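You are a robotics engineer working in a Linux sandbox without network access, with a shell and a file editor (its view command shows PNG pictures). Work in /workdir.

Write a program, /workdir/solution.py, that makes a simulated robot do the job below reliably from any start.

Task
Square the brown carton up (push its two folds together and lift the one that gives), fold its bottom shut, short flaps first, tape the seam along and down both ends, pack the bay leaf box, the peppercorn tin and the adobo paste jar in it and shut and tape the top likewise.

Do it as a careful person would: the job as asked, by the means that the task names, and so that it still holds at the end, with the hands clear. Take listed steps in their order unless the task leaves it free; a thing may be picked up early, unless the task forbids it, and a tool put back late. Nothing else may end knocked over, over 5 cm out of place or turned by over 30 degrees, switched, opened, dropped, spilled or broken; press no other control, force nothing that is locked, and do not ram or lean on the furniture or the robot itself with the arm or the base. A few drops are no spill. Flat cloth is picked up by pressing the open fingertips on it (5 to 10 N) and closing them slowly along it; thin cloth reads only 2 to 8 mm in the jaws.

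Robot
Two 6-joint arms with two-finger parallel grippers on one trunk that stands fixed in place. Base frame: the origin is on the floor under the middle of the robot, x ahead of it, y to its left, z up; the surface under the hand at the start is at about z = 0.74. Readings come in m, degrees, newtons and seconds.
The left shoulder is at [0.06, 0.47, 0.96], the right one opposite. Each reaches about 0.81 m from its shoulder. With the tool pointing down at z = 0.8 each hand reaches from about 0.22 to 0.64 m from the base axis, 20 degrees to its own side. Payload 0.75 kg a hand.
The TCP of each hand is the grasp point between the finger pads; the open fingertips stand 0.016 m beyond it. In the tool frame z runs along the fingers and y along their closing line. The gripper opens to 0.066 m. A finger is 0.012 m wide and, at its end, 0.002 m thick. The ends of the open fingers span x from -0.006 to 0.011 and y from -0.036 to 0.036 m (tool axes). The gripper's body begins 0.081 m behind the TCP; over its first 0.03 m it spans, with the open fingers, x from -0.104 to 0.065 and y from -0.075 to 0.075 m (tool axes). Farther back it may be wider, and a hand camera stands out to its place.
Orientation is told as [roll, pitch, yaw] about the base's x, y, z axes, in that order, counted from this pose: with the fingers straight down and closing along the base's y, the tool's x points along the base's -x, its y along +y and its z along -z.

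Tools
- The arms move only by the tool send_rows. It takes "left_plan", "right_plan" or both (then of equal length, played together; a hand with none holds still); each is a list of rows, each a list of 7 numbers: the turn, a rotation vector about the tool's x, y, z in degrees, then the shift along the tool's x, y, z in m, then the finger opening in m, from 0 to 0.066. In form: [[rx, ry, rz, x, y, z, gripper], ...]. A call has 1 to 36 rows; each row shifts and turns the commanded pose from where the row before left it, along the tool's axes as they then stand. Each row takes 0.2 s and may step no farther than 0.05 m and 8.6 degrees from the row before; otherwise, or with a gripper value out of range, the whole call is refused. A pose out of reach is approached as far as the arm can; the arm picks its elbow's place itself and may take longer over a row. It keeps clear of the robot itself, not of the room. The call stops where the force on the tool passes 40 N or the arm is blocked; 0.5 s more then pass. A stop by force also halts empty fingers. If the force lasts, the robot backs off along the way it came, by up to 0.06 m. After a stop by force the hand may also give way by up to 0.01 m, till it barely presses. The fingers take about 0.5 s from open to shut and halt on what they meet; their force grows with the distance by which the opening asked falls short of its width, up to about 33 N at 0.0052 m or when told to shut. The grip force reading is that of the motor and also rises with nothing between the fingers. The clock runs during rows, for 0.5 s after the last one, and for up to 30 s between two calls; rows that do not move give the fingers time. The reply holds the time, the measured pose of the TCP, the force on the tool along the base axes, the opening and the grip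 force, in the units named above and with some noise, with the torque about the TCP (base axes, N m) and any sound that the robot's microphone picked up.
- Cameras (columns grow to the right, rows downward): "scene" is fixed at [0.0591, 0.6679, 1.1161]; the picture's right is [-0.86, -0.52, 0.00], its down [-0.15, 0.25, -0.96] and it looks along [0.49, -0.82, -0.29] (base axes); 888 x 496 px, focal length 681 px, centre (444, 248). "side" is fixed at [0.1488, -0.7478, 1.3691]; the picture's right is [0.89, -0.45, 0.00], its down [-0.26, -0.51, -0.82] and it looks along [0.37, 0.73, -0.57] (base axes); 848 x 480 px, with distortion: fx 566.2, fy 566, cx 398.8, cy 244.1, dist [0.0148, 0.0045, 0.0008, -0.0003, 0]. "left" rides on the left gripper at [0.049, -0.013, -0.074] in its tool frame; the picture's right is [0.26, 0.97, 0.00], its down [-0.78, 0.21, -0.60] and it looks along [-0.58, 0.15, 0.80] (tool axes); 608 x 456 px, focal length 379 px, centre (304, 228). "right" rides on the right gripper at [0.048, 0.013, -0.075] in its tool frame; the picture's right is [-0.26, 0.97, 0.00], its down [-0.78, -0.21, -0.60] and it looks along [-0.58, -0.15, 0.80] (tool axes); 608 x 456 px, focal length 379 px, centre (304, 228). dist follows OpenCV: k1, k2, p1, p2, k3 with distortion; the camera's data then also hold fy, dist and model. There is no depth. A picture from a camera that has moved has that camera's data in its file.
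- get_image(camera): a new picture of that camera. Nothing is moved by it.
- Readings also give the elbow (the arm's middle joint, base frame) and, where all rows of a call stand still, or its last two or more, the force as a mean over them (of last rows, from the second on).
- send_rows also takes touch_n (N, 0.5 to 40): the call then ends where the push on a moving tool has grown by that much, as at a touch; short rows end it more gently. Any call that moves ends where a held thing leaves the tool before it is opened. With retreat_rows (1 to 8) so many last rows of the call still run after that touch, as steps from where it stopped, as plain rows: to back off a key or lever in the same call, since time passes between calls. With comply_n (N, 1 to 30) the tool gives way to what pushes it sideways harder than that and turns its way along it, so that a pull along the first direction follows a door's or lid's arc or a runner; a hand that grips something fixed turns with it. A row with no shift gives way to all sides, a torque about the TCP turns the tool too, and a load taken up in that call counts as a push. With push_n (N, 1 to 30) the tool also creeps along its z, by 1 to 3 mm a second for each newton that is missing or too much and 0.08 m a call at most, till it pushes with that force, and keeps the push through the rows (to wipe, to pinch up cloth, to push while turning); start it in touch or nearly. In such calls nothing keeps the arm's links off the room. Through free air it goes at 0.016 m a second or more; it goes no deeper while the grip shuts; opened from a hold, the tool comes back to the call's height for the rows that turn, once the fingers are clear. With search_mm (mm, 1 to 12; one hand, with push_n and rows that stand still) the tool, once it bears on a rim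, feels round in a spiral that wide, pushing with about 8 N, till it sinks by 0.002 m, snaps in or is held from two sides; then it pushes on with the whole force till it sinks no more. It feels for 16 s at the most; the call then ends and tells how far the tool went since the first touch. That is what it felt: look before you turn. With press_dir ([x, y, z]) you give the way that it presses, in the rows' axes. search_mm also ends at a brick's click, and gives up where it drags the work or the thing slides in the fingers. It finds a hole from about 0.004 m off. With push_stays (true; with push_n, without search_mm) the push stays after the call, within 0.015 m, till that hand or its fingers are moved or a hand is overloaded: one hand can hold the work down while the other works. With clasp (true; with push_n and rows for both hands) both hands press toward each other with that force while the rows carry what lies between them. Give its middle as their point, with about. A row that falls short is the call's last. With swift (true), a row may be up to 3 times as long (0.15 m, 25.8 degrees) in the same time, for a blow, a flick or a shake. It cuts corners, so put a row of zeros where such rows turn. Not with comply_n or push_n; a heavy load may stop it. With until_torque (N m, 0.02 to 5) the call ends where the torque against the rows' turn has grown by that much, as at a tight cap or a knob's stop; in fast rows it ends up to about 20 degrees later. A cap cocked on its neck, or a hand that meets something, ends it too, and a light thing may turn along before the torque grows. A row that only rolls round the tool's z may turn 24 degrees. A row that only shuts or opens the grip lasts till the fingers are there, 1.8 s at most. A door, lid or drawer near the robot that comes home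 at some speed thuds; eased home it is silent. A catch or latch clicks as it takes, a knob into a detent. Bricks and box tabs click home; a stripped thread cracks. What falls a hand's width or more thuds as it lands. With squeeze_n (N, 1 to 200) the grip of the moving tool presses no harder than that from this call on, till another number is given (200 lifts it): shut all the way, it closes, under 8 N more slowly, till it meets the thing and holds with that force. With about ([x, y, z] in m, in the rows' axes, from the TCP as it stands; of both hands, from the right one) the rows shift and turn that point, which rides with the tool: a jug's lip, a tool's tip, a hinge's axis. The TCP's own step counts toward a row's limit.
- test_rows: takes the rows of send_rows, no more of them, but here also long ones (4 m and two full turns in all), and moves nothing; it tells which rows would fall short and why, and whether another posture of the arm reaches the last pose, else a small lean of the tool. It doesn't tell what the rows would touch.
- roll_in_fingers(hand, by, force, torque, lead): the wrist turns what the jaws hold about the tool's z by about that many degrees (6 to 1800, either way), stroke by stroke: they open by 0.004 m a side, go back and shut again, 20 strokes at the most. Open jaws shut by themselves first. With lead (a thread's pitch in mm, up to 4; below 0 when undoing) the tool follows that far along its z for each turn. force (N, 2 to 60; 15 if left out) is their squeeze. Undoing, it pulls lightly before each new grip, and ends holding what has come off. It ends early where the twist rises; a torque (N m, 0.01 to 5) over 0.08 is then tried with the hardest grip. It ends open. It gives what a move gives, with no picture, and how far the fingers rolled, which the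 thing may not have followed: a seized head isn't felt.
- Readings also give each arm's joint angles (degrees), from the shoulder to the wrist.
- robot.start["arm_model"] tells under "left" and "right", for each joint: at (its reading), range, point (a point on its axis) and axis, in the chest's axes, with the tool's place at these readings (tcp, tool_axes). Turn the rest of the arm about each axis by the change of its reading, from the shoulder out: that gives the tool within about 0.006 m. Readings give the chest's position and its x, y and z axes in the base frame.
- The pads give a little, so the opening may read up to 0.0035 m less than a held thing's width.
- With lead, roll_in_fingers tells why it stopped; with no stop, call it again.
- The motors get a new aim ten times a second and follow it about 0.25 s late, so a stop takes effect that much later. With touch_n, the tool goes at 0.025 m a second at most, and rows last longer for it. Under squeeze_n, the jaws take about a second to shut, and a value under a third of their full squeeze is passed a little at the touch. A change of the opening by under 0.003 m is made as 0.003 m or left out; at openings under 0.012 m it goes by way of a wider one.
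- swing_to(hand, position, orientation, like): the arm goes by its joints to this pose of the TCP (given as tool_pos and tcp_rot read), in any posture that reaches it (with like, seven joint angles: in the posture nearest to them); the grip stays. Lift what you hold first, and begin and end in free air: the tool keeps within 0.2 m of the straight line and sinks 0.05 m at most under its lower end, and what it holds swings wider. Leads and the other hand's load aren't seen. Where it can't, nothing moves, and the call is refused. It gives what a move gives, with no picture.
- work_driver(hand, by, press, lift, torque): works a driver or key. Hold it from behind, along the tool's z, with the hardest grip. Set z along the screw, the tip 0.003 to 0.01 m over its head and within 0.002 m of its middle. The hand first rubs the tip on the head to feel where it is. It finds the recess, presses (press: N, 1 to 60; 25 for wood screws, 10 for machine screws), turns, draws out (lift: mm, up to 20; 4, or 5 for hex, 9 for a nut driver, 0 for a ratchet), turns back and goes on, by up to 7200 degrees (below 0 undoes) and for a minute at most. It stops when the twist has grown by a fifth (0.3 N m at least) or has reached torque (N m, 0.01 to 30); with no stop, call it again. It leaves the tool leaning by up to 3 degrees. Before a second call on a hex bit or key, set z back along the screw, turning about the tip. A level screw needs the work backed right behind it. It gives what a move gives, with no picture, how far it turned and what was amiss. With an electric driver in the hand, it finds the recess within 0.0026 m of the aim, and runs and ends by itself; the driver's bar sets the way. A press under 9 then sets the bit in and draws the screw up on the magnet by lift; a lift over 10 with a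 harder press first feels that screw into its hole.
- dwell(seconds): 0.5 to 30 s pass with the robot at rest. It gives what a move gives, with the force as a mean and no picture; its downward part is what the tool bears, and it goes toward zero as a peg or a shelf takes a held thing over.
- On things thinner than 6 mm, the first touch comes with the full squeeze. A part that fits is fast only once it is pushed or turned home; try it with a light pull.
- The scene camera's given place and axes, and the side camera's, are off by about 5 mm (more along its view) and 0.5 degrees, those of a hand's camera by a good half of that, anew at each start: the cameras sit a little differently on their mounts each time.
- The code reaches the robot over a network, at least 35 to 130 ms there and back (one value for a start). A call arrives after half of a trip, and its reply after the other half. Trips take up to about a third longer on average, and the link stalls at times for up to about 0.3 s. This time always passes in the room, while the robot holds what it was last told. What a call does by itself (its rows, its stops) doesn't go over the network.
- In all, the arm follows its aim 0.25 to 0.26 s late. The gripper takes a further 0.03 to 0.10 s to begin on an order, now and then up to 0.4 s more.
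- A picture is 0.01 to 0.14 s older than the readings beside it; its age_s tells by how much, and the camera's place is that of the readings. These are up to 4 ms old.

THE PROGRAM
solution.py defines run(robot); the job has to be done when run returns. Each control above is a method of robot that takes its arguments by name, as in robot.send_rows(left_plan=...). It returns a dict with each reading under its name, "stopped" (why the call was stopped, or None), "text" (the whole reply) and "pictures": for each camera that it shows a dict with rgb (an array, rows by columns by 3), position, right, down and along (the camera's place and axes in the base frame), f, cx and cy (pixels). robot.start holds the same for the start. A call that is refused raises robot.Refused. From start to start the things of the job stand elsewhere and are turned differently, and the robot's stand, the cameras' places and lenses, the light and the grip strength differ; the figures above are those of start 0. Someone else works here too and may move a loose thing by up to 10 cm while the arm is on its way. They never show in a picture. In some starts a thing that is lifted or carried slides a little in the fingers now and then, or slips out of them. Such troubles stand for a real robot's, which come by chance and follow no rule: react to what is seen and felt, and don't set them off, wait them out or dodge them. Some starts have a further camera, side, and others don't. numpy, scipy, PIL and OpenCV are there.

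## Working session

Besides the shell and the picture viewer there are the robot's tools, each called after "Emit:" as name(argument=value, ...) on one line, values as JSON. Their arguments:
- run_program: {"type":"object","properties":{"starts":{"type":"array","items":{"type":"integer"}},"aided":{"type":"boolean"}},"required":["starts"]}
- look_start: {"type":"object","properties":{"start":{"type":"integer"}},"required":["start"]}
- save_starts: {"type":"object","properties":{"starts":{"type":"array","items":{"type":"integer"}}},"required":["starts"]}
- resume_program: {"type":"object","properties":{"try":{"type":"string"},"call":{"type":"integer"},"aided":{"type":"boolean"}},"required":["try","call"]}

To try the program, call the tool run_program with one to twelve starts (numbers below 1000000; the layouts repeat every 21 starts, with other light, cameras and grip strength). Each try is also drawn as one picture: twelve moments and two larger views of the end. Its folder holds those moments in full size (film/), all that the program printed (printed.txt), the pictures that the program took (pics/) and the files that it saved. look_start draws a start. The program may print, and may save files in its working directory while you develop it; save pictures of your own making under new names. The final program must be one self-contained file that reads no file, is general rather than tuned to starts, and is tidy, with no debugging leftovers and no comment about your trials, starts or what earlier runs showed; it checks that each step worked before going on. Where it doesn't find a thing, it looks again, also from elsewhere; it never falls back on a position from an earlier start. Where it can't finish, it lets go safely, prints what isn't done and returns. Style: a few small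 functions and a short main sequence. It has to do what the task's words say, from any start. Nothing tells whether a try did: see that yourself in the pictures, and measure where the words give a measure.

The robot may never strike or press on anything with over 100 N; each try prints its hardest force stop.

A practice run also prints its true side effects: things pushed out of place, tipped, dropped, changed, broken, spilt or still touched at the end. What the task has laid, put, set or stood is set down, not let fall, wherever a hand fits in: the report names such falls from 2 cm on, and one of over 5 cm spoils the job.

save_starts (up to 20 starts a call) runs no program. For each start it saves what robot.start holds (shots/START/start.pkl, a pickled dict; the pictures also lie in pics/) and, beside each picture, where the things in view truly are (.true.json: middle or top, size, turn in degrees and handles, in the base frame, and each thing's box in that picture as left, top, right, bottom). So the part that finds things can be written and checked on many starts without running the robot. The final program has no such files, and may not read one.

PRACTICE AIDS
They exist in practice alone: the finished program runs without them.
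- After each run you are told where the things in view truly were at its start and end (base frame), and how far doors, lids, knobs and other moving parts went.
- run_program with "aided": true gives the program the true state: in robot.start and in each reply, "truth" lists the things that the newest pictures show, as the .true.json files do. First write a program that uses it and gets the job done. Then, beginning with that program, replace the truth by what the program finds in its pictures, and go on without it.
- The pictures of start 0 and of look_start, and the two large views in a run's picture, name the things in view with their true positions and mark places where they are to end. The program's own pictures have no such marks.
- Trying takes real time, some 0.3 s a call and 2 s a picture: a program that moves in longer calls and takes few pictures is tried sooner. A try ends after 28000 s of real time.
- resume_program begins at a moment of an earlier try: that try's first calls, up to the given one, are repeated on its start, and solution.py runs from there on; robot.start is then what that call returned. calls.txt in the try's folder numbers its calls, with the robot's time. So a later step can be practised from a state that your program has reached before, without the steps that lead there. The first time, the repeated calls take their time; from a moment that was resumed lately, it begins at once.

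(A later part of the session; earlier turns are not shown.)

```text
truly, at the start (base frame, m): brown carton middle [0.423, -0.038, 0.742], turned -91.0 degrees; bay leaf box middle [0.579, 0.196, 0.762], turned -166.0 degrees; brown carton inside top [0.379, -0.037, 0.818], turned -91.0 degrees; peppercorn tin middle [0.565, 0.275, 0.764], turned -170.0 degrees; adobo paste jar middle [0.55, 0.353, 0.764], turned -170.0 degrees; brown carton front bottom flap middle [0.335, -0.036, 0.742], turned to 0.0 degrees (shut 90.0, open 0.0); brown carton left bottom flap middle [0.339, -0.001, 0.748], turned to 0.0 degrees (shut 90.0, open 0.0); brown carton back bottom flap middle [0.332, -0.186, 0.751], turned to 0.0 degrees (shut 90.0, open 0.0); brown carton left wall middle [0.424, -0.003, 0.748], turned to 2.0 degrees (shut 90.0, open 0.0); brown carton back wall middle [0.421, -0.188, 0.751], turned to 178.0 degrees (shut 90.0, open 0.0); brown carton right bottom flap middle [0.335, -0.221, 0.744], turned to -0.0 degrees (shut 90.0, open 0.0); brown carton right wall middle [0.42, -0.223, 0.744], turned to 2.0 degrees (shut 90.0, open 0.0); brown carton front top flap middle [0.512, -0.039, 0.742], turned to 0.0 degrees (shut 90.0, open 0.0); brown carton left top flap middle [0.509, -0.004, 0.748], turned to 0.0 degrees (shut 90.0, open 0.0); brown carton back top flap middle [0.51, -0.189, 0.751], turned to 0.0 degrees (shut 90.0, open 0.0); brown carton right top flap middle [0.505, -0.224, 0.744], turned to -0.0 degrees (shut 90.0, open 0.0)
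truly, at the end (base frame, m): bay leaf box middle [0.579, 0.196, 0.762], turned -166.0 degrees; brown carton inside top [0.349, -0.105, 0.818], turned -90.0 degrees; peppercorn tin middle [0.565, 0.275, 0.764], turned -170.0 degrees; adobo paste jar middle [0.55, 0.353, 0.764], turned -170.0 degrees; brown carton right wall middle [0.393, -0.291, 0.744], turned to 2.0 degrees (shut 90.0, open 0.0); brown carton left wall middle [0.394, -0.07, 0.748], turned to 2.0 degrees (shut 90.0, open 0.0); brown carton right bottom flap middle [0.308, -0.29, 0.744], turned to -0.1 degrees (shut 90.0, open 0.0); brown carton back wall middle [0.393, -0.255, 0.751], turned to 178.0 degrees (shut 90.0, open 0.0); brown carton left top flap middle [0.479, -0.071, 0.748], turned to 0.1 degrees (shut 90.0, open 0.0); brown carton left bottom flap middle [0.309, -0.07, 0.748], turned to 0.1 degrees (shut 90.0, open 0.0); brown carton right top flap middle [0.478, -0.291, 0.744], turned to -0.1 degrees (shut 90.0, open 0.0); brown carton back bottom flap middle [0.304, -0.255, 0.751], turned to 0.4 degrees (shut 90.0, open 0.0); brown carton back top flap middle [0.482, -0.256, 0.751], turned to 0.4 degrees (shut 90.0, open 0.0); brown carton front top flap middle [0.483, -0.106, 0.742], turned to 0.0 degrees (shut 90.0, open 0.0); brown carton front bottom flap middle [0.305, -0.105, 0.742], turned to 0.0 degrees (shut 90.0, open 0.0); red tape gun middle [0.453, -0.654, 0.769], turned -6.0 degrees
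truly, parts that move: brown carton front bottom flap turns from 90 (shut) to 0 (open) degrees: 0 at the start, 0 to 0 on the way, 0 at the end; brown carton left bottom flap turns from 90 (shut) to 0 (open) degrees: 0 at the start, 0 to 0.1 on the way, 0.1 at the end; brown carton back bottom flap turns from 90 (shut) to 0 (open) degrees: 0 at the start, 0 to 0.4 on the way, 0.4 at the end; brown carton left wall turns from 90 (shut) to 0 (open) degrees: 2 at the start, 2 to 2.1 on the way, 2 at the end; brown carton back wall turns from 90 (shut) to 0 (open) degrees: 178 at the start, 178 to 178 on the way, 178 at the end; brown carton right bottom flap turns from 90 (shut) to 0 (open) degrees: -0 at the start, -0.1 to -0 on the way, -0.1 at the end; brown carton right wall turns from 90 (shut) to 0 (open) degrees: 2 at the start, 2 to 2 on the way, 2 at the end; brown carton front top flap turns from 90 (shut) to 0 (open) degrees: 0 at the start, 0 to 0 on the way, 0 at the end

start 147: the program ran to its end; ended at 223 s after 164 calls; force stops 1, the hardest at 40 N; side effects: parcel back is still touched; parcel back bottom is still touched; picture: runs/068_start147/film.png
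truly, at the start (base frame, m): brown carton middle [0.483, -0.139, 0.742], turned -95.0 degrees; bay leaf box middle [0.592, 0.153, 0.762], turned -111.0 degrees; brown carton inside top [0.438, -0.135, 0.818], turned -95.0 degrees; peppercorn tin middle [0.519, 0.186, 0.764], turned -115.0 degrees; adobo paste jar middle [0.446, 0.219, 0.764], turned -115.0 degrees; brown carton left bottom flap middle [0.401, -0.097, 0.748], turned to 0.0 degrees (shut 90.0, open 0.0); brown carton front bottom flap middle [0.394, -0.132, 0.742], turned to 0.0 degrees (shut 90.0, open 0.0); brown carton left wall middle [0.486, -0.104, 0.748], turned to 2.0 degrees (shut 90.0, open 0.0); brown carton back bottom flap middle [0.381, -0.281, 0.751], turned to 0.0 degrees (shut 90.0, open 0.0); brown carton right bottom flap middle [0.382, -0.316, 0.744], turned to -0.0 degrees (shut 90.0, open 0.0); brown carton back wall middle [0.47, -0.288, 0.751], turned to 178.0 degrees (shut 90.0, open 0.0); brown carton left top flap middle [0.571, -0.111, 0.748], turned to 0.0 degrees (shut 90.0, open 0.0); brown carton front top flap middle [0.571, -0.147, 0.742], turned to 0.0 degrees (shut 90.0, open 0.0); brown carton right wall middle [0.467, -0.324, 0.744], turned to 2.0 degrees (shut 90.0, open 0.0); brown carton back top flap middle [0.558, -0.296, 0.751], turned to 0.0 degrees (shut 90.0, open 0.0); brown carton right top flap middle [0.552, -0.331, 0.744], turned to -0.0 degrees (shut 90.0, open 0.0)
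truly, at the end (base frame, m): brown carton middle [0.387, -0.18, 0.746], turned -80.0 degrees; bay leaf box middle [0.592, 0.153, 0.762], turned -111.0 degrees; brown carton inside top [0.343, -0.191, 0.822], turned -80.0 degrees; peppercorn tin middle [0.519, 0.186, 0.764], turned -115.0 degrees; adobo paste jar middle [0.446, 0.219, 0.764], turned -115.0 degrees; brown carton right wall middle [0.419, -0.363, 0.742], turned to 2.0 degrees (shut 90.0, open 0.0); brown carton right bottom flap middle [0.335, -0.377, 0.742], turned to 0.2 degrees (shut 90.0, open 0.0); brown carton back wall middle [0.413, -0.328, 0.749], turned to 178.0 degrees (shut 90.0, open 0.0); brown carton back bottom flap middle [0.325, -0.344, 0.749], turned to 0.2 degrees (shut 90.0, open 0.0); brown carton left wall middle [0.381, -0.146, 0.753], turned to 2.0 degrees (shut 90.0, open 0.0); brown carton right top flap middle [0.503, -0.348, 0.742], turned to 0.0 degrees (shut 90.0, open 0.0); brown carton left top flap middle [0.465, -0.131, 0.753], turned to 0.0 degrees (shut 90.0, open 0.0); brown carton back top flap middle [0.5, -0.313, 0.749], turned to 0.0 degrees (shut 90.0, open 0.0); brown carton front top flap middle [0.474, -0.165, 0.746], turned to 0.0 degrees (shut 90.0, open 0.0); brown carton left bottom flap middle [0.297, -0.161, 0.753], turned to 0.0 degrees (shut 90.0, open 0.0); brown carton front bottom flap middle [0.299, -0.196, 0.746], turned to 0.1 degrees (shut 90.0, open 0.0)
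truly, parts that move: brown carton left bottom flap turns from 90 (shut) to 0 (open) degrees: 0 at the start, 0 to 0 on the way, 0 at the end; brown carton front bottom flap turns from 90 (shut) to 0 (open) degrees: 0 at the start, 0 to 0.1 on the way, 0.1 at the end; brown carton left wall turns from 90 (shut) to 0 (open) degrees: 2 at the start, 2 to 2 on the way, 2 at the end; brown carton back bottom flap turns from 90 (shut) to 0 (open) degrees: 0 at the start, 0 to 0.2 on the way, 0.2 at the end; brown carton right bottom flap turns from 90 (shut) to 0 (open) degrees: -0 at the start, -0 to 0.2 on the way, 0.2 at the end; brown carton back wall turns from 90 (shut) to 0 (open) degrees: 178 at the start, 178 to 178 on the way, 178 at the end; brown carton left top flap turns from 90 (shut) to 0 (open) degrees: 0 at the start, 0 to 0 on the way, 0 at the end; brown carton front top flap turns from 90 (shut) to 0 (open) degrees: 0 at the start, 0 to 0 on the way, 0 at the end

start 107: the program ran to its end; ended at 284 s after 187 calls; force stops 0; side effects: none; picture: runs/068_start107/film.png
truly, at the start (base frame, m): brown carton middle [0.492, -0.137, 0.742], turned -90.0 degrees; bay leaf box middle [0.56, 0.325, 0.762], turned -39.0 degrees; brown carton inside top [0.447, -0.137, 0.818], turned -90.0 degrees; peppercorn tin middle [0.505, 0.267, 0.764], turned -43.0 degrees; adobo paste jar middle [0.45, 0.209, 0.764], turned -43.0 degrees; pink tray middle [0.505, 0.267, 0.747], turned -43.0 degrees; brown carton left bottom flap middle [0.407, -0.102, 0.748], turned to 0.0 degrees (shut 90.0, open 0.0); brown carton front bottom flap middle [0.403, -0.137, 0.742], turned to 0.0 degrees (shut 90.0, open 0.0); brown carton left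 wall middle [0.492, -0.102, 0.748], turned to 2.0 degrees (shut 90.0, open 0.0); brown carton back bottom flap middle [0.403, -0.287, 0.751], turned to 0.0 degrees (shut 90.0, open 0.0); brown carton right bottom flap middle [0.407, -0.322, 0.744], turned to -0.0 degrees (shut 90.0, open 0.0); brown carton left top flap middle [0.577, -0.102, 0.748], turned to 0.0 degrees (shut 90.0, open 0.0); brown carton back wall middle [0.492, -0.287, 0.751], turned to 178.0 degrees (shut 90.0, open 0.0); brown carton front top flap middle [0.581, -0.137, 0.742], turned to 0.0 degrees (shut 90.0, open 0.0); brown carton right wall middle [0.491, -0.322, 0.744], turned to 2.0 degrees (shut 90.0, open 0.0)
truly, at the end (base frame, m): brown carton middle [0.451, 0.005, 0.742], turned -105.0 degrees; bay leaf box middle [0.56, 0.326, 0.762], turned -39.0 degrees; brown carton inside top [0.408, 0.017, 0.818], turned -105.0 degrees; peppercorn tin middle [0.505, 0.267, 0.764], turned -43.0 degrees; adobo paste jar middle [0.45, 0.209, 0.764], turned -43.0 degrees; brown carton back wall middle [0.431, -0.069, 0.874], turned to 120.7 degrees (shut 90.0, open 0.0); brown carton back top flap middle [0.517, -0.092, 0.874], turned to 0.1 degrees (shut 90.0, open 0.0); brown carton back bottom flap middle [0.346, -0.045, 0.874], turned to 0.0 degrees (shut 90.0, open 0.0); brown carton right wall middle [0.412, -0.14, 0.807], turned to 59.3 degrees (shut 90.0, open 0.0); brown carton left bottom flap middle [0.389, 0.098, 0.809], turned to 0.0 degrees (shut 90.0, open 0.0); brown carton right top flap middle [0.494, -0.162, 0.807], turned to -0.0 degrees (shut 90.0, open 0.0); brown carton right bottom flap middle [0.33, -0.117, 0.807], turned to -0.0 degrees (shut 90.0, open 0.0); brown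 carton left wall middle [0.471, 0.076, 0.809], turned to 59.3 degrees (shut 90.0, open 0.0); brown carton left top flap middle [0.553, 0.053, 0.809], turned to 0.0 degrees (shut 90.0, open 0.0); brown carton front bottom flap middle [0.366, 0.028, 0.742], turned to 0.1 degrees (shut 90.0, open 0.0)
truly, parts that move: brown carton left bottom flap turns from 90 (shut) to 0 (open) degrees: 0 at the start, 0 to 0 on the way, 0 at the end; brown carton front bottom flap turns from 90 (shut) to 0 (open) degrees: 0 at the start, 0 to 0.1 on the way, 0.1 at the end; brown carton left wall turns from 90 (shut) to 0 (open) degrees: 2 at the start, 2 to 135 on the way, 59.3 at the end; brown carton back bottom flap turns from 90 (shut) to 0 (open) degrees: 0 at the start, 0 to 0 on the way, 0 at the end; brown carton right bottom flap turns from 90 (shut) to 0 (open) degrees: -0 at the start, -0 to -0 on the way, -0 at the end; brown carton left top flap turns from 90 (shut) to 0 (open) degrees: 0 at the start, 0 to 0 on the way, 0 at the end; brown carton back wall turns from 90 (shut) to 0 (open) degrees: 178 at the start, 45 to 178 on the way, 120.7 at the end; brown carton front top flap turns from 90 (shut) to 0 (open) degrees: 0 at the start, 0 to 0.1 on the way, 0.1 at the end

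start 187: the program ran to its end; ended at 157 s after 89 calls; force stops 0; side effects: none; picture: runs/068_start187/film.png
truly, at the start (base frame, m): brown carton middle [0.44, -0.232, 0.742], turned -81.0 degrees; bay leaf box middle [0.67, 0.122, 0.762], turned -72.0 degrees; brown carton inside top [0.396, -0.239, 0.818], turned -81.0 degrees; peppercorn tin middle [0.593, 0.102, 0.764], turned -76.0 degrees; adobo paste jar middle [0.515, 0.083, 0.764], turned -76.0 degrees; brown carton left bottom flap middle [0.35, -0.211, 0.748], turned to 0.0 degrees (shut 90.0, open 0.0); brown carton left wall middle [0.434, -0.197, 0.748], turned to 2.0 degrees (shut 90.0, open 0.0); brown carton front bottom flap middle [0.352, -0.246, 0.742], turned to 0.0 degrees (shut 90.0, open 0.0); brown carton left top flap middle [0.518, -0.183, 0.748], turned to 0.0 degrees (shut 90.0, open 0.0); brown carton back bottom flap middle [0.377, -0.394, 0.751], turned to 0.0 degrees (shut 90.0, open 0.0); brown carton back wall middle [0.464, -0.38, 0.751], turned to 178.0 degrees (shut 90.0, open 0.0); brown carton front top flap middle [0.527, -0.217, 0.742], turned to 0.0 degrees (shut 90.0, open 0.0); pink tray middle [0.593, 0.102, 0.747], turned -76.0 degrees; brown carton right bottom flap middle [0.386, -0.428, 0.744], turned to -0.0 degrees (shut 90.0, open 0.0); brown carton right wall middle [0.47, -0.415, 0.744], turned to 2.0 degrees (shut 90.0, open 0.0); brown carton back top flap middle [0.552, -0.365, 0.751], turned to 0.0 degrees (shut 90.0, open 0.0)
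truly, at the end (base frame, m): brown carton middle [0.375, -0.115, 0.742], turned -86.0 degrees; bay leaf box middle [0.676, 0.129, 0.762], turned -73.0 degrees; brown carton inside top [0.331, -0.118, 0.818], turned -86.0 degrees; peppercorn tin middle [0.598, 0.112, 0.764], turned -77.0 degrees; adobo paste jar middle [0.52, 0.095, 0.764], turned -77.0 degrees; brown carton back wall middle [0.386, -0.264, 0.751], turned to 178.0 degrees (shut 90.0, open 0.0); brown carton right wall middle [0.388, -0.299, 0.744], turned to 2.0 degrees (shut 90.0, open 0.0); brown carton back bottom flap middle [0.297, -0.27, 0.751], turned to 0.0 degrees (shut 90.0, open 0.0); brown carton back top flap middle [0.475, -0.258, 0.751], turned to 0.0 degrees (shut 90.0, open 0.0); brown carton left wall middle [0.373, -0.08, 0.748], turned to 2.0 degrees (shut 90.0, open 0.0); brown carton front bottom flap middle [0.287, -0.121, 0.742], turned to 0.0 degrees (shut 90.0, open 0.0); brown carton front top flap middle [0.464, -0.108, 0.742], turned to 0.1 degrees (shut 90.0, open 0.0); brown carton right bottom flap middle [0.304, -0.305, 0.744], turned to -0.0 degrees (shut 90.0, open 0.0); brown carton right top flap middle [0.473, -0.293, 0.744], turned to -0.0 degrees (shut 90.0, open 0.0); brown carton left bottom flap middle [0.288, -0.085, 0.748], turned to 0.0 degrees (shut 90.0, open 0.0); brown carton left top flap middle [0.458, -0.074, 0.748], turned to -0.1 degrees (shut 90.0, open 0.0)
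truly, parts that move: brown carton left bottom flap turns from 90 (shut) to 0 (open) degrees: 0 at the start, 0 to 0 on the way, 0 at the end; brown carton left wall turns from 90 (shut) to 0 (open) degrees: 2 at the start, 2 to 2 on the way, 2 at the end; brown carton front bottom flap turns from 90 (shut) to 0 (open) degrees: 0 at the start, 0 to 0 on the way, 0 at the end; brown carton left top flap turns from 90 (shut) to 0 (open) degrees: 0 at the start, -0.2 to 0 on the way, -0.1 at the end; brown carton back bottom flap turns from 90 (shut) to 0 (open) degrees: 0 at the start, 0 to 0 on the way, 0 at the end; brown carton back wall turns from 90 (shut) to 0 (open) degrees: 178 at the start, 178 to 178 on the way, 178 at the end; brown carton front top flap turns from 90 (shut) to 0 (open) degrees: 0 at the start, 0 to 0.1 on the way, 0.1 at the end; brown carton right bottom flap turns from 90 (shut) to 0 (open) degrees: -0 at the start, -0 to -0 on the way, -0 at the end

start 241: the program ran to its end; ended at 266 s after 188 calls; force stops 0; side effects: parcel is still touched; picture: runs/068_start241/film.png
truly, at the start (base frame, m): brown carton middle [0.423, -0.038, 0.742], turned -91.0 degrees; bay leaf box middle [0.579, 0.196, 0.762], turned -166.0 degrees; brown carton inside top [0.379, -0.037, 0.818], turned -91.0 degrees; peppercorn tin middle [0.565, 0.275, 0.764], turned -170.0 degrees; adobo paste jar middle [0.55, 0.353, 0.764], turned -170.0 degrees; brown carton back bottom flap middle [0.332, -0.186, 0.751], turned to 0.0 degrees (shut 90.0, open 0.0); pink tray middle [0.565, 0.275, 0.747], turned -170.0 degrees; brown carton front bottom flap middle [0.335, -0.036, 0.742], turned to 0.0 degrees (shut 90.0, open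 0.0); brown carton left bottom flap middle [0.339, -0.001, 0.748], turned to 0.0 degrees (shut 90.0, open 0.0); brown carton back wall middle [0.421, -0.188, 0.751], turned to 178.0 degrees (shut 90.0, open 0.0); brown carton right bottom flap middle [0.335, -0.221, 0.744], turned to -0.0 degrees (shut 90.0, open 0.0); brown carton left wall middle [0.424, -0.003, 0.748], turned to 2.0 degrees (shut 90.0, open 0.0); brown carton right wall middle [0.42, -0.223, 0.744], turned to 2.0 degrees (shut 90.0, open 0.0); brown carton back top flap middle [0.51, -0.189, 0.751], turned to 0.0 degrees (shut 90.0, open 0.0); brown carton front top flap middle [0.512, -0.039, 0.742], turned to 0.0 degrees (shut 90.0, open 0.0); brown carton left top flap middle [0.509, -0.004, 0.748], turned to 0.0 degrees (shut 90.0, open 0.0)
truly, at the end (base frame, m): bay leaf box middle [0.579, 0.196, 0.762], turned -166.0 degrees; brown carton inside top [0.347, -0.104, 0.819], turned -91.0 degrees; peppercorn tin middle [0.565, 0.275, 0.764], turned -170.0 degrees; adobo paste jar middle [0.55, 0.353, 0.764], turned -170.0 degrees; brown carton right wall middle [0.388, -0.29, 0.744], turned to 2.0 degrees (shut 90.0, open 0.0); brown carton left wall middle [0.393, -0.069, 0.748], turned to 2.0 degrees (shut 90.0, open 0.0); brown carton back wall middle [0.388, -0.254, 0.751], turned to 178.0 degrees (shut 90.0, open 0.0); brown carton right bottom flap middle [0.303, -0.287, 0.744], turned to 0.1 degrees (shut 90.0, open 0.0); brown carton left top flap middle [0.478, -0.071, 0.748], turned to 0.1 degrees (shut 90.0, open 0.0); brown carton right top flap middle [0.473, -0.291, 0.744], turned to 0.1 degrees (shut 90.0, open 0.0); brown carton left bottom flap middle [0.308, -0.067,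 0.748], turned to 0.0 degrees (shut 90.0, open 0.0); brown carton back bottom flap middle [0.3, -0.252, 0.751], turned to 0.2 degrees (shut 90.0, open 0.0); brown carton back top flap middle [0.477, -0.256, 0.751], turned to 0.2 degrees (shut 90.0, open 0.0); brown carton front top flap middle [0.481, -0.107, 0.742], turned to 0.3 degrees (shut 90.0, open 0.0); brown carton front bottom flap middle [0.303, -0.102, 0.742], turned to 0.2 degrees (shut 90.0, open 0.0); pink tray middle [0.565, 0.275, 0.747], turned -170.0 degrees
truly, parts that move: brown carton back bottom flap turns from 90 (shut) to 0 (open) degrees: 0 at the start, 0 to 0.2 on the way, 0.2 at the end; brown carton front bottom flap turns from 90 (shut) to 0 (open) degrees: 0 at the start, 0 to 0.2 on the way, 0.2 at the end; brown carton left bottom flap turns from 90 (shut) to 0 (open) degrees: 0 at the start, 0 to 0 on the way, 0 at the end; brown carton back wall turns from 90 (shut) to 0 (open) degrees: 178 at the start, 167.4 to 178 on the way, 178 at the end; brown carton right bottom flap turns from 90 (shut) to 0 (open) degrees: -0 at the start, -0 to 0.1 on the way, 0.1 at the end; brown carton left wall turns from 90 (shut) to 0 (open) degrees: 2 at the start, 2 to 12.6 on the way, 2 at the end; brown carton right wall turns from 90 (shut) to 0 (open) degrees: 2 at the start, 2 to 12.6 on the way, 2 at the end; brown carton back top flap turns from 90 (shut) to 0 (open) degrees: 0 at the start, 0 to 0.2 on the way, 0.2 at the end

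start 130: the program ran to its end; ended at 125 s after 67 calls; force stops 0; side effects: none; picture: runs/068_start130/film.png
truly, at the start (base frame, m): brown carton middle [0.532, -0.163, 0.742], turned -94.0 degrees; bay leaf box middle [0.541, 0.068, 0.762], turned -149.0 degrees; brown carton inside top [0.487, -0.16, 0.818], turned -94.0 degrees; peppercorn tin middle [0.505, 0.14, 0.764], turned -153.0 degrees; adobo paste jar middle [0.468, 0.211, 0.764], turned -153.0 degrees; pink tray middle [0.505, 0.14, 0.747], turned -153.0 degrees; brown carton left bottom flap middle [0.449, -0.123, 0.748], turned to 0.0 degrees (shut 90.0, open 0.0); brown carton front bottom flap middle [0.443, -0.157, 0.742], turned to 0.0 degrees (shut 90.0, open 0.0); brown carton back bottom flap middle [0.433, -0.307, 0.751], turned to 0.0 degrees (shut 90.0, open 0.0); brown carton left wall middle [0.534, -0.128, 0.748], turned to 2.0 degrees (shut 90.0, open 0.0); brown carton right bottom flap middle [0.435, -0.342, 0.744], turned to -0.0 degrees (shut 90.0, open 0.0)
truly, at the end (base frame, m): brown carton middle [0.532, -0.163, 0.742], turned -94.0 degrees; bay leaf box middle [0.541, 0.068, 0.762], turned -149.0 degrees; brown carton inside top [0.487, -0.16, 0.818], turned -94.0 degrees; peppercorn tin middle [0.505, 0.14, 0.764], turned -153.0 degrees; adobo paste jar middle [0.468, 0.211, 0.764], turned -153.0 degrees; red tape gun middle [0.457, -0.698, 0.769], turned -17.0 degrees; brown carton right wall middle [0.52, -0.348, 0.744], turned to 2.0 degrees (shut 90.0, open 0.0); brown carton right top flap middle [0.604, -0.353, 0.744], turned to -0.0 degrees (shut 90.0, open 0.0); brown carton right bottom flap middle [0.435, -0.342, 0.744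], turned to -0.0 degrees (shut 90.0, open 0.0); brown carton back wall middle [0.522, -0.313, 0.751], turned to 178.0 degrees (shut 90.0, open 0.0); brown carton back top flap middle [0.611, -0.319, 0.751], turned to 0.0 degrees (shut 90.0, open 0.0); brown carton back bottom flap middle [0.433, -0.307, 0.751], turned to 0.0 degrees (shut 90.0, open 0.0)
truly, parts that move: brown carton left bottom flap turns from 90 (shut) to 0 (open) degrees: 0 at the start, 0 to 0 on the way, 0 at the end; brown carton front bottom flap turns from 90 (shut) to 0 (open) degrees: 0 at the start, 0 to 0 on the way, 0 at the end; brown carton back bottom flap turns from 90 (shut) to 0 (open) degrees: 0 at the start, 0 to 0 on the way, 0 at the end; brown carton left wall turns from 90 (shut) to 0 (open) degrees: 2 at the start, 2 to 2 on the way, 2 at the end; brown carton right bottom flap turns from 90 (shut) to 0 (open) degrees: -0 at the start, -0 to -0 on the way, -0 at the end; brown carton back wall turns from 90 (shut) to 0 (open) degrees: 178 at the start, 178 to 178 on the way, 178 at the end; brown carton right wall turns from 90 (shut) to 0 (open) degrees: 2 at the start, 2 to 2 on the way, 2 at the end; brown carton back top flap turns from 90 (shut) to 0 (open) degrees: 0 at the start, 0 to 0 on the way, 0 at the end

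start 300: the program ran to its end; ended at 179 s after 114 calls; force stops 0; side effects: none; picture: runs/068_start300/film.png
truly, at the start (base frame, m): brown carton middle [0.397, -0.098, 0.742], turned -81.0 degrees; bay leaf box middle [0.381, 0.252, 0.762], turned 76.0 degrees; brown carton inside top [0.353, -0.105, 0.818], turned -81.0 degrees; peppercorn tin middle [0.457, 0.227, 0.764], turned 72.0 degrees; adobo paste jar middle [0.533, 0.201, 0.764], turned 72.0 degrees; brown carton left bottom flap middle [0.308, -0.077, 0.748], turned to 0.0 degrees (shut 90.0, open 0.0); brown carton left wall middle [0.392, -0.063, 0.748], turned to 2.0 degrees (shut 90.0, open 0.0); brown carton front bottom flap middle [0.31, -0.112, 0.742], turned to 0.0 degrees (shut 90.0, open 0.0); pink tray middle [0.457, 0.227, 0.747], turned 72.0 degrees; brown carton left top flap middle [0.476, -0.049, 0.748], turned to 0.0 degrees (shut 90.0, open 0.0); brown carton front top flap middle [0.485, -0.083, 0.742], turned to 0.0 degrees (shut 90.0, open 0.0); brown carton back bottom flap middle [0.334, -0.26, 0.751], turned to 0.0 degrees (shut 90.0, open 0.0); brown carton back wall middle [0.422, -0.245, 0.751], turned to 178.0 degrees (shut 90.0, open 0.0); brown carton right bottom flap middle [0.344, -0.294, 0.744], turned to -0.0 degrees (shut 90.0, open 0.0); brown carton right wall middle [0.427, -0.28, 0.744], turned to 2.0 degrees (shut 90.0, open 0.0); brown carton back top flap middle [0.509, -0.231, 0.751], turned to 0.0 degrees (shut 90.0, open 0.0)
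truly, at the end (base frame, m): brown carton middle [0.388, -0.111, 0.742], turned -82.0 degrees; bay leaf box middle [0.381, 0.252, 0.762], turned 76.0 degrees; brown carton inside top [0.344, -0.117, 0.818], turned -82.0 degrees; peppercorn tin middle [0.457, 0.227, 0.764], turned 72.0 degrees; adobo paste jar middle [0.533, 0.201, 0.764], turned 72.0 degrees; brown carton back wall middle [0.408, -0.26, 0.751], turned to 178.0 degrees (shut 90.0, open 0.0); brown carton right wall middle [0.413, -0.295, 0.744], turned to 2.0 degrees (shut 90.0, open 0.0); brown carton back bottom flap middle [0.32, -0.272, 0.751], turned to 0.0 degrees (shut 90.0, open 0.0); brown carton back top flap middle [0.496, -0.248, 0.751], turned to 0.0 degrees (shut 90.0, open 0.0); brown carton left wall middle [0.383, -0.077, 0.748], turned to 2.0 degrees (shut 90.0, open 0.0); brown carton front bottom flap middle [0.3, -0.123, 0.742], turned to 0.0 degrees (shut 90.0, open 0.0); brown carton front top flap middle [0.476, -0.099, 0.742], turned to 0.0 degrees (shut 90.0, open 0.0); brown carton right bottom flap middle [0.328, -0.306, 0.744], turned to -0.0 degrees (shut 90.0, open 0.0); brown carton right top flap middle [0.497, -0.283, 0.744], turned to -0.0 degrees (shut 90.0, open 0.0); brown carton left bottom flap middle [0.299, -0.088, 0.748], turned to 0.0 degrees (shut 90.0, open 0.0); brown carton left top flap middle [0.467, -0.065, 0.748], turned to 0.0 degrees (shut 90.0, open 0.0)
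truly, parts that move: brown carton left bottom flap turns from 90 (shut) to 0 (open) degrees: 0 at the start, 0 to 0 on the way, 0 at the end; brown carton left wall turns from 90 (shut) to 0 (open) degrees: 2 at the start, 2 to 2 on the way, 2 at the end; brown carton front bottom flap turns from 90 (shut) to 0 (open) degrees: 0 at the start, 0 to 0 on the way, 0 at the end; brown carton left top flap turns from 90 (shut) to 0 (open) degrees: 0 at the start, 0 to 0 on the way, 0 at the end; brown carton front top flap turns from 90 (shut) to 0 (open) degrees: 0 at the start, 0 to 0 on the way, 0 at the end; brown carton back bottom flap turns from 90 (shut) to 0 (open) degrees: 0 at the start, 0 to 0 on the way, 0 at the end; brown carton back wall turns from 90 (shut) to 0 (open) degrees: 178 at the start, 178 to 178 on the way, 178 at the end; brown carton right bottom flap turns from 90 (shut) to 0 (open) degrees: -0 at the start, -0 to -0 on the way, -0 at the end

start 74: the program ran to its end; ended at 216 s after 123 calls; force stops 1, the hardest at 40 N; side effects: none; picture: runs/068_start74/film.png
truly, at the start (base frame, m): brown carton middle [0.478, -0.206, 0.742], turned -101.0 degrees; bay leaf box middle [0.469, 0.128, 0.762], turned 79.0 degrees; brown carton inside top [0.434, -0.197, 0.818], turned -101.0 degrees; peppercorn tin middle [0.546, 0.107, 0.764], turned 75.0 degrees; adobo paste jar middle [0.623, 0.086, 0.764], turned 75.0 degrees; brown carton back bottom flap middle [0.361, -0.335, 0.751], turned to 0.0 degrees (shut 90.0, open 0.0); brown carton back wall middle [0.448, -0.353, 0.751], turned to 178.0 degrees (shut 90.0, open 0.0); brown carton right bottom flap middle [0.358, -0.37, 0.744], turned to -0.0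 degrees (shut 90.0, open 0.0); brown carton front bottom flap middle [0.391, -0.188, 0.742], turned to 0.0 degrees (shut 90.0, open 0.0); brown carton right wall middle [0.441, -0.387, 0.744], turned to 2.0 degrees (shut 90.0, open 0.0); brown carton left bottom flap middle [0.402, -0.155, 0.748], turned to 0.0 degrees (shut 90.0, open 0.0); brown carton left wall middle [0.485, -0.171, 0.748], turned to 2.0 degrees (shut 90.0, open 0.0); brown carton back top flap middle [0.535, -0.37, 0.751], turned to 0.0 degrees (shut 90.0, open 0.0); brown carton right top flap middle [0.525, -0.404, 0.744], turned to -0.0 degrees (shut 90.0, open 0.0); brown carton front top flap middle [0.565, -0.223, 0.742], turned to 0.0 degrees (shut 90.0, open 0.0); pink tray middle [0.546, 0.107, 0.747], turned 75.0 degrees
truly, at the end (base frame, m): brown carton middle [0.407, -0.12, 0.742], turned -92.0 degrees; bay leaf box middle [0.469, 0.128, 0.762], turned 79.0 degrees; brown carton inside top [0.362, -0.119, 0.818], turned -92.0 degrees; peppercorn tin middle [0.546, 0.107, 0.764], turned 75.0 degrees; adobo paste jar middle [0.623, 0.086, 0.764], turned 75.0 degrees; brown carton left wall middle [0.408, -0.085, 0.748], turned to 2.0 degrees (shut 90.0, open 0.0); brown carton left bottom flap middle [0.324, -0.082, 0.748], turned to 0.0 degrees (shut 90.0, open 0.0); brown carton front bottom flap middle [0.318, -0.117, 0.742], turned to 0.0 degrees (shut 90.0, open 0.0); brown carton left top flap middle [0.493, -0.089, 0.748], turned to 0.0 degrees (shut 90.0, open 0.0); brown carton front top flap middle [0.496, -0.124, 0.742], turned to 0.0 degrees (shut 90.0, open 0.0); brown carton back wall middle [0.401, -0.27, 0.751], turned to 178.0 degrees (shut 90.0, open 0.0);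 brown carton back top flap middle [0.49, -0.274, 0.751], turned to 0.0 degrees (shut 90.0, open 0.0); brown carton back bottom flap middle [0.312, -0.266, 0.751], turned to 0.0 degrees (shut 90.0, open 0.0); brown carton right wall middle [0.4, -0.305, 0.744], turned to 2.0 degrees (shut 90.0, open 0.0); brown carton right top flap middle [0.484, -0.309, 0.744], turned to -0.0 degrees (shut 90.0, open 0.0); brown carton right bottom flap middle [0.315, -0.302, 0.744], turned to -0.0 degrees (shut 90.0, open 0.0)
truly, parts that move: brown carton back bottom flap turns from 90 (shut) to 0 (open) degrees: 0 at the start, 0 to 0 on the way, 0 at the end; brown carton back wall turns from 90 (shut) to 0 (open) degrees: 178 at the start, 178 to 178 on the way, 178 at the end; brown carton right bottom flap turns from 90 (shut) to 0 (open) degrees: -0 at the start, -0 to -0 on the way, -0 at the end; brown carton front bottom flap turns from 90 (shut) to 0 (open) degrees: 0 at the start, 0 to 0 on the way, 0 at the end; brown carton right wall turns from 90 (shut) to 0 (open) degrees: 2 at the start, 2 to 2 on the way, 2 at the end; brown carton left bottom flap turns from 90 (shut) to 0 (open) degrees: 0 at the start, 0 to 0 on the way, 0 at the end; brown carton left wall turns from 90 (shut) to 0 (open) degrees: 2 at the start, 2 to 2.1 on the way, 2 at the end; brown carton back top flap turns from 90 (shut) to 0 (open) degrees: 0 at the start, 0 to 0 on the way, 0 at the end

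start 232: the program ran to its end; ended at 297 s after 163 calls; force stops 0; side effects: none; picture: runs/068_start232/film.png
truly, at the start (base frame, m): brown carton middle [0.482, -0.207, 0.742], turned -95.0 degrees; bay leaf box middle [0.541, 0.039, 0.762], turned -163.0 degrees; brown carton inside top [0.438, -0.203, 0.818], turned -95.0 degrees; peppercorn tin middle [0.523, 0.117, 0.764], turned -167.0 degrees; adobo paste jar middle [0.506, 0.196, 0.764], turned -167.0 degrees; brown carton left bottom flap middle [0.401, -0.164, 0.748], turned to 0.0 degrees (shut 90.0, open 0.0); brown carton front bottom flap middle [0.394, -0.199, 0.742], turned to 0.0 degrees (shut 90.0, open 0.0); brown carton left wall middle [0.485, -0.172, 0.748], turned to 2.0 degrees (shut 90.0, open 0.0); brown carton back bottom flap middle [0.38, -0.348, 0.751], turned to 0.0 degrees (shut 90.0, open 0.0); brown carton left top flap middle [0.57, -0.179, 0.748], turned to 0.0 degrees (shut 90.0, open 0.0); brown carton back wall middle [0.469, -0.356, 0.751], turned to 178.0 degrees (shut 90.0, open 0.0); pink tray middle [0.523, 0.117, 0.747], turned -167.0 degrees; brown carton front top flap middle [0.571, -0.215, 0.742], turned to 0.0 degrees (shut 90.0, open 0.0); brown carton right bottom flap middle [0.381, -0.383, 0.744], turned to -0.0 degrees (shut 90.0, open 0.0); brown carton right wall middle [0.465, -0.391, 0.744], turned to 2.0 degrees (shut 90.0, open 0.0); brown carton back top flap middle [0.557, -0.364, 0.751], turned to 0.0 degrees (shut 90.0, open 0.0)
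truly, at the end (base frame, m): brown carton middle [0.328, -0.18, 0.866], turned -99.0 degrees; bay leaf box middle [0.545, 0.052, 0.762], turned -163.0 degrees; brown carton inside top [0.404, -0.191, 0.911], turned -99.0 degrees; peppercorn tin middle [0.528, 0.13, 0.764], turned -167.0 degrees; adobo paste jar middle [0.51, 0.208, 0.764], turned -167.0 degrees; brown carton right bottom flap middle [0.387, -0.301, 0.951], turned to -0.0 degrees (shut 90.0, open 0.0); brown carton left bottom flap middle [0.421, -0.08, 0.951], turned to 0.0 degrees (shut 90.0, open 0.0); brown carton front bottom flap middle [0.328, -0.18, 0.955], turned to 0.0 degrees (shut 90.0, open 0.0); brown carton back bottom flap middle [0.48, -0.201, 0.955], turned to 0.0 degrees (shut 90.0, open 0.0); brown carton right wall middle [0.388, -0.301, 0.866], turned to 90.5 degrees (shut 90.0, open 0.0); brown carton left wall middle [0.421, -0.08, 0.866], turned to 90.5 degrees (shut 90.0, open 0.0); brown carton back wall middle [0.48, -0.201, 0.866], turned to 89.5 degrees (shut 90.0, open 0.0); brown carton right top flap middle [0.388, -0.301, 0.782], turned to -0.0 degrees (shut 90.0, open 0.0); brown carton left top flap middle [0.421, -0.08, 0.782], turned to 0.2 degrees (shut 90.0, open 0.0); brown carton front top flap middle [0.328, -0.18, 0.778], turned to -0.0 degrees (shut 90.0, open 0.0); brown carton back top flap middle [0.48, -0.201, 0.778], turned to 0.7 degrees (shut 90.0, open 0.0)
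truly, parts that move: brown carton left bottom flap turns from 90 (shut) to 0 (open) degrees: 0 at the start, 0 to 0 on the way, 0 at the end; brown carton front bottom flap turns from 90 (shut) to 0 (open) degrees: 0 at the start, 0 to 0 on the way, 0 at the end; brown carton left wall turns from 90 (shut) to 0 (open) degrees: 2 at the start, 2 to 135 on the way, 90.5 at the end; brown carton back bottom flap turns from 90 (shut) to 0 (open) degrees: 0 at the start, 0 to 0 on the way, 0 at the end; brown carton left top flap turns from 90 (shut) to 0 (open) degrees: 0 at the start, 0 to 0.2 on the way, 0.2 at the end; brown carton back wall turns from 90 (shut) to 0 (open) degrees: 178 at the start, 45 to 178 on the way, 89.5 at the end; brown carton front top flap turns from 90 (shut) to 0 (open) degrees: 0 at the start, 0 to 0.3 on the way, -0 at the end; brown carton right bottom flap turns from 90 (shut) to 0 (open) degrees: -0 at the start, -0 to -0 on the way, -0 at the end
```

```bash
cd /workdir; ./lq 068 'MU|TOUCH|PROBE|FAILED|Trouble|Error' 110 16
```

```text
== 107
  TOUCH right 0.5 left -2.0
  PROBE V2 h 5.0 z 3.8 4.1 zl -1.3 F14 w 2.0 d 371.5 F21 w 2.0 d 371.4
  PROBE V2 h 11.5 z 10.4 10.4 zl -1.4 F14 w 7.6 d 372.2
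  PROBE V2 h 6.5 z 6.2 6.2 zl -1.4 F14 w 2.0 d 372.8 F21 w 2.0 d 372.7
  PROBE V2 h 10.0 z 9.5 9.6 zl -1.4 F14 w 12.1 d 371.0
  PROBE V2 h 8.3 z 7.9 7.8 zl -1.3 F14 w 2.0 d 372.8 F21 w 2.6 d 372.7
  PROBE V2 h 8.7 z 7.9 8.1 zl -1.4 F14 w 2.0 d 372.9 F21 w 12.1 d 371.2
FAILED
    raise Trouble('the carton did not turn over')
<run_path>.Trouble: the carton did not turn over
== 130
FAILED
    raise Trouble(reply['stopped'])
<run_path>.Trouble: stopped in row 3 (right hand): the held thing left the tool; the commanded pose is now the
== 147
  TOUCH right 0.3 left -0.2
  PROBE V1 h 5.0 z 6.7 7.1 zl 0.4 F14 w 2.0 d 370.3 F21 w 2.0 d 370.1
  PROBE V1 h 11.5 z 13.9 15.1 zl 0.2 F14 w 2.0 d 330.6 F21 w 2.0 d 303.7
  PROBE V1 h 6.5 z 8.9 9.2 zl 0.1 F14 w 2.0 d 334.2 F21 w 2.0 d 307.7
  PROBE V1 h 10.0 z 10.0 10.7 zl 0.3 F14 w 2.0 d 329.8 F21 w 2.0 d 304.2
  PROBE V1 h 8.3 z 9.4 9.5 zl 0.4 F14 w 2.0 d 330.6 F21 w 2.0 d 309.5
  PROBE V1 h 8.7 z 9.4 9.3 zl 0.3 F14 w 2.0 d 329.9 F21 w 2.0 d 300.7
FAILED
    raise Trouble(reply['stopped'])
<run_path>.Trouble: stopped in row 2 (right hand): the force on the tool passed its limit at 40 N (the reading
== 187
FAILED
    raise Trouble('the flat carton could not be moved to its place')
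<run_path>.Trouble: the flat carton could not be moved to its place
== 195
FAILED
    raise Trouble('the flat carton could not be moved to its place')
<run_path>.Trouble: the flat carton could not be moved to its place
== 232
  MU 0 Ft 20.5 (0.8) lag 45.0 z 1.8 Fz 26 [0.396, -0.147, 0.742]
  MU 0open Ft 19.7 (0.1) lag 42.6 z 1.8 Fz 28 [0.396, -0.147, 0.742]
  MU -x12 Ft 12.9 (-1.0) lag 34.8 z 2.0 Fz 20 [0.397, -0.146, 0.742]
  MU -x22 Ft 12.0 (1.7) lag 29.4 z 2.6 Fz 23 [0.397, -0.146, 0.742]
  MU y6 Ft 11.9 (-0.2) lag 28.8 z 1.5 Fz 20 [0.397, -0.145, 0.742]
  MU y12 Ft 11.0 (-1.1) lag 26.7 z 1.6 Fz 18 [0.397, -0.145, 0.742]
  MU y-21 Ft 10.1 (-0.9) lag 27.3 z 1.4 Fz 18 [0.396, -0.145, 0.742]
  MU y-32 Ft 9.5 (-1.3) lag 26.1 z 1.1 Fz 15 [0.396, -0.145, 0.742]
  MU +x12 Ft 13.3 (0.0) lag 32.1 z 1.8 Fz 23 [0.396, -0.145, 0.742]
  MU +x25 Ft 11.0 (-0.2) lag 29.9 z 2.0 Fz 17 [0.396, -0.144, 0.742]
  TOUCH right -0.1 left -3.5
  PROBE V2 h 8.7 z 8.4 9.0 zl -3.5 F14 w 2.0 d 368.5 F21 w 12.0 d 365.9
== 241
  TOUCH right -0.5 left -0.9
  PROBE V2 h 5.0 z 7.0 7.5 zl -0.5 F14 w 2.0 d 368.7 F21 w 2.0 d 368.0
  PROBE V2 h 11.5 z 10.6 11.0 zl -0.7 F14 w 2.0 d 368.5 F21 w 12.6 d 366.2
  PROBE V2 h 6.5 z 4.3 4.1 zl -0.7 F14 w 2.0 d 367.5 F21 w 2.0 d 362.2
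  PROBE V2 h 10.0 z 9.0 9.2 zl -0.5 F14 w 2.0 d 362.6 F21 w 2.0 d 362.3
  PROBE V2 h 8.3 z 6.9 6.7 zl -0.5 F14 w 2.0 d 368.8 F21 w 2.0 d 367.8
  PROBE V2 h 8.7 z 10.7 11.5 zl -0.4 F14 w 2.0 d 367.6 F21 w 2.0 d 367.3
  PROBE V2 h 7.5 z 8.1 8.3 zl -0.5 F14 w 2.0 d 367.4 F21 w 2.0 d 367.0
  PROBE V2 h 10.0 z 10.2 10.6 zl -0.2 F14 w 2.0 d 367.6 F21 w 2.0 d 367.6
  PROBE V2 h 8.7 z 7.8 8.0 zl -0.3 F14 w 2.0 d 367.8 F21 w 2.0 d 367.7
FAILED
    else: raise RuntimeError('never opened')
RuntimeError: never opened
== 263
FAILED
    raise Trouble('the flat carton could not be moved to its place')
<run_path>.Trouble: the flat carton could not be moved to its place
== 283
  TOUCH right -0.5 left 0.9
  PROBE V1 h 5.0 z 7.5 7.9 zl 1.1 F14 w 2.0 d 370.1 F21 w 2.1 d 368.7
  PROBE V1 h 11.5 z 11.2 11.1 zl 1.3 F14 w 2.1 d 369.6 F21 w 2.1 d 369.2
  PROBE V1 h 6.5 z 5.4 6.0 zl 1.3 F14 w 2.0 d 370.1 F21 w 2.0 d 369.5
  PROBE V1 h 10.0 z 9.6 9.6 zl 1.4 F14 w 2.0 d 369.8 F21 w 2.0 d 369.2
  PROBE V1 h 8.3 z 11.2 11.1 zl 1.3 F14 w 2.0 d 369.6 F21 w 2.0 d 369.5
  PROBE V1 h 8.7 z 9.3 9.5 zl 1.3 F14 w 2.1 d 369.6 F21 w 2.1 d 369.4
  PROBE V1 h 7.5 z 7.0 7.5 zl 1.1 F14 w 2.0 d 370.2 F21 w 2.0 d 369.8
  PROBE V1 h 10.0 z 10.3 10.4 zl 1.2 F14 w 2.1 d 369.8 F21 w 2.1 d 369.8
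  PROBE V1 h 8.7 z 11.7 12.4 zl 1.1 F14 w 2.0 d 370.0 F21 w 2.0 d 369.6
FAILED
    else: raise RuntimeError('never opened')
RuntimeError: never opened
== 300
FAILED
    raise Trouble('the flat carton could not be moved to its place')
<run_path>.Trouble: the flat carton could not be moved to its place
== 65
  TOUCH right 0.8 left -0.3
  PROBE V0 h 5.0 z 8.0 8.0 zl -0.2 F14 w 6.0 d 372.3
  PROBE V0 h 11.5 z 11.2 11.2 zl -0.1 F14 w 2.4 d 373.1 F21 w 12.6 d 371.1
  PROBE V0 h 6.5 z 5.9 6.3 zl 0.2 F14 w 2.0 d 372.9 F21 w 2.0 d 372.9
  PROBE V0 h 10.0 z 9.7 9.5 zl 0.1 F14 w 12.3 d 371.1
  PROBE V0 h 8.3 z 9.4 9.2 zl -0.0 F14 w 12.2 d 371.1
  PROBE V0 h 8.7 z 9.3 9.0 zl 0.0 F14 w 12.2 d 371.0
FAILED
    raise Trouble('the carton did not turn over')
<run_path>.Trouble: the carton did not turn over
== 74
  MU 0 Ft 16.0 (-1.0) lag 42.3 z 0.8 Fz 18 [0.41, -0.125, 0.742]
  MU 0open Ft 17.3 (-1.0) lag 40.0 z 1.4 Fz 24 [0.41, -0.125, 0.742]
  MU -x12 Ft 17.2 (0.1) lag 42.1 z 1.0 Fz 19 [0.41, -0.126, 0.742]
  MU -x22 Ft 14.7 (-1.8) lag 41.5 z 1.6 Fz 20 [0.41, -0.126, 0.742]
  MU y6 Ft 17.8 (0.5) lag 43.1 z 0.8 Fz 18 [0.411, -0.126, 0.742]
  MU y12 Ft 12.7 (-0.2) lag 35.6 z 0.8 Fz 15 [0.411, -0.126, 0.742]
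  MU y-21 Ft 14.4 (-0.1) lag 38.5 z 1.2 Fz 16 [0.41, -0.126, 0.742]
  MU y-32 Ft 12.0 (0.1) lag 37.5 z 1.4 Fz 16 [0.41, -0.126, 0.742]
  MU +x12 Ft 14.8 (-0.7) lag 41.8 z 1.2 Fz 20 [0.41, -0.126, 0.742]
  MU +x25 Ft 14.4 (0.1) lag 44.4 z 1.5 Fz 18 [0.41, -0.126, 0.742]
FAILED
    raise Trouble(reply['stopped'])
<run_path>.Trouble: stopped in row 2 (right hand): the force on the tool passed its limit at 40 N (the reading
```

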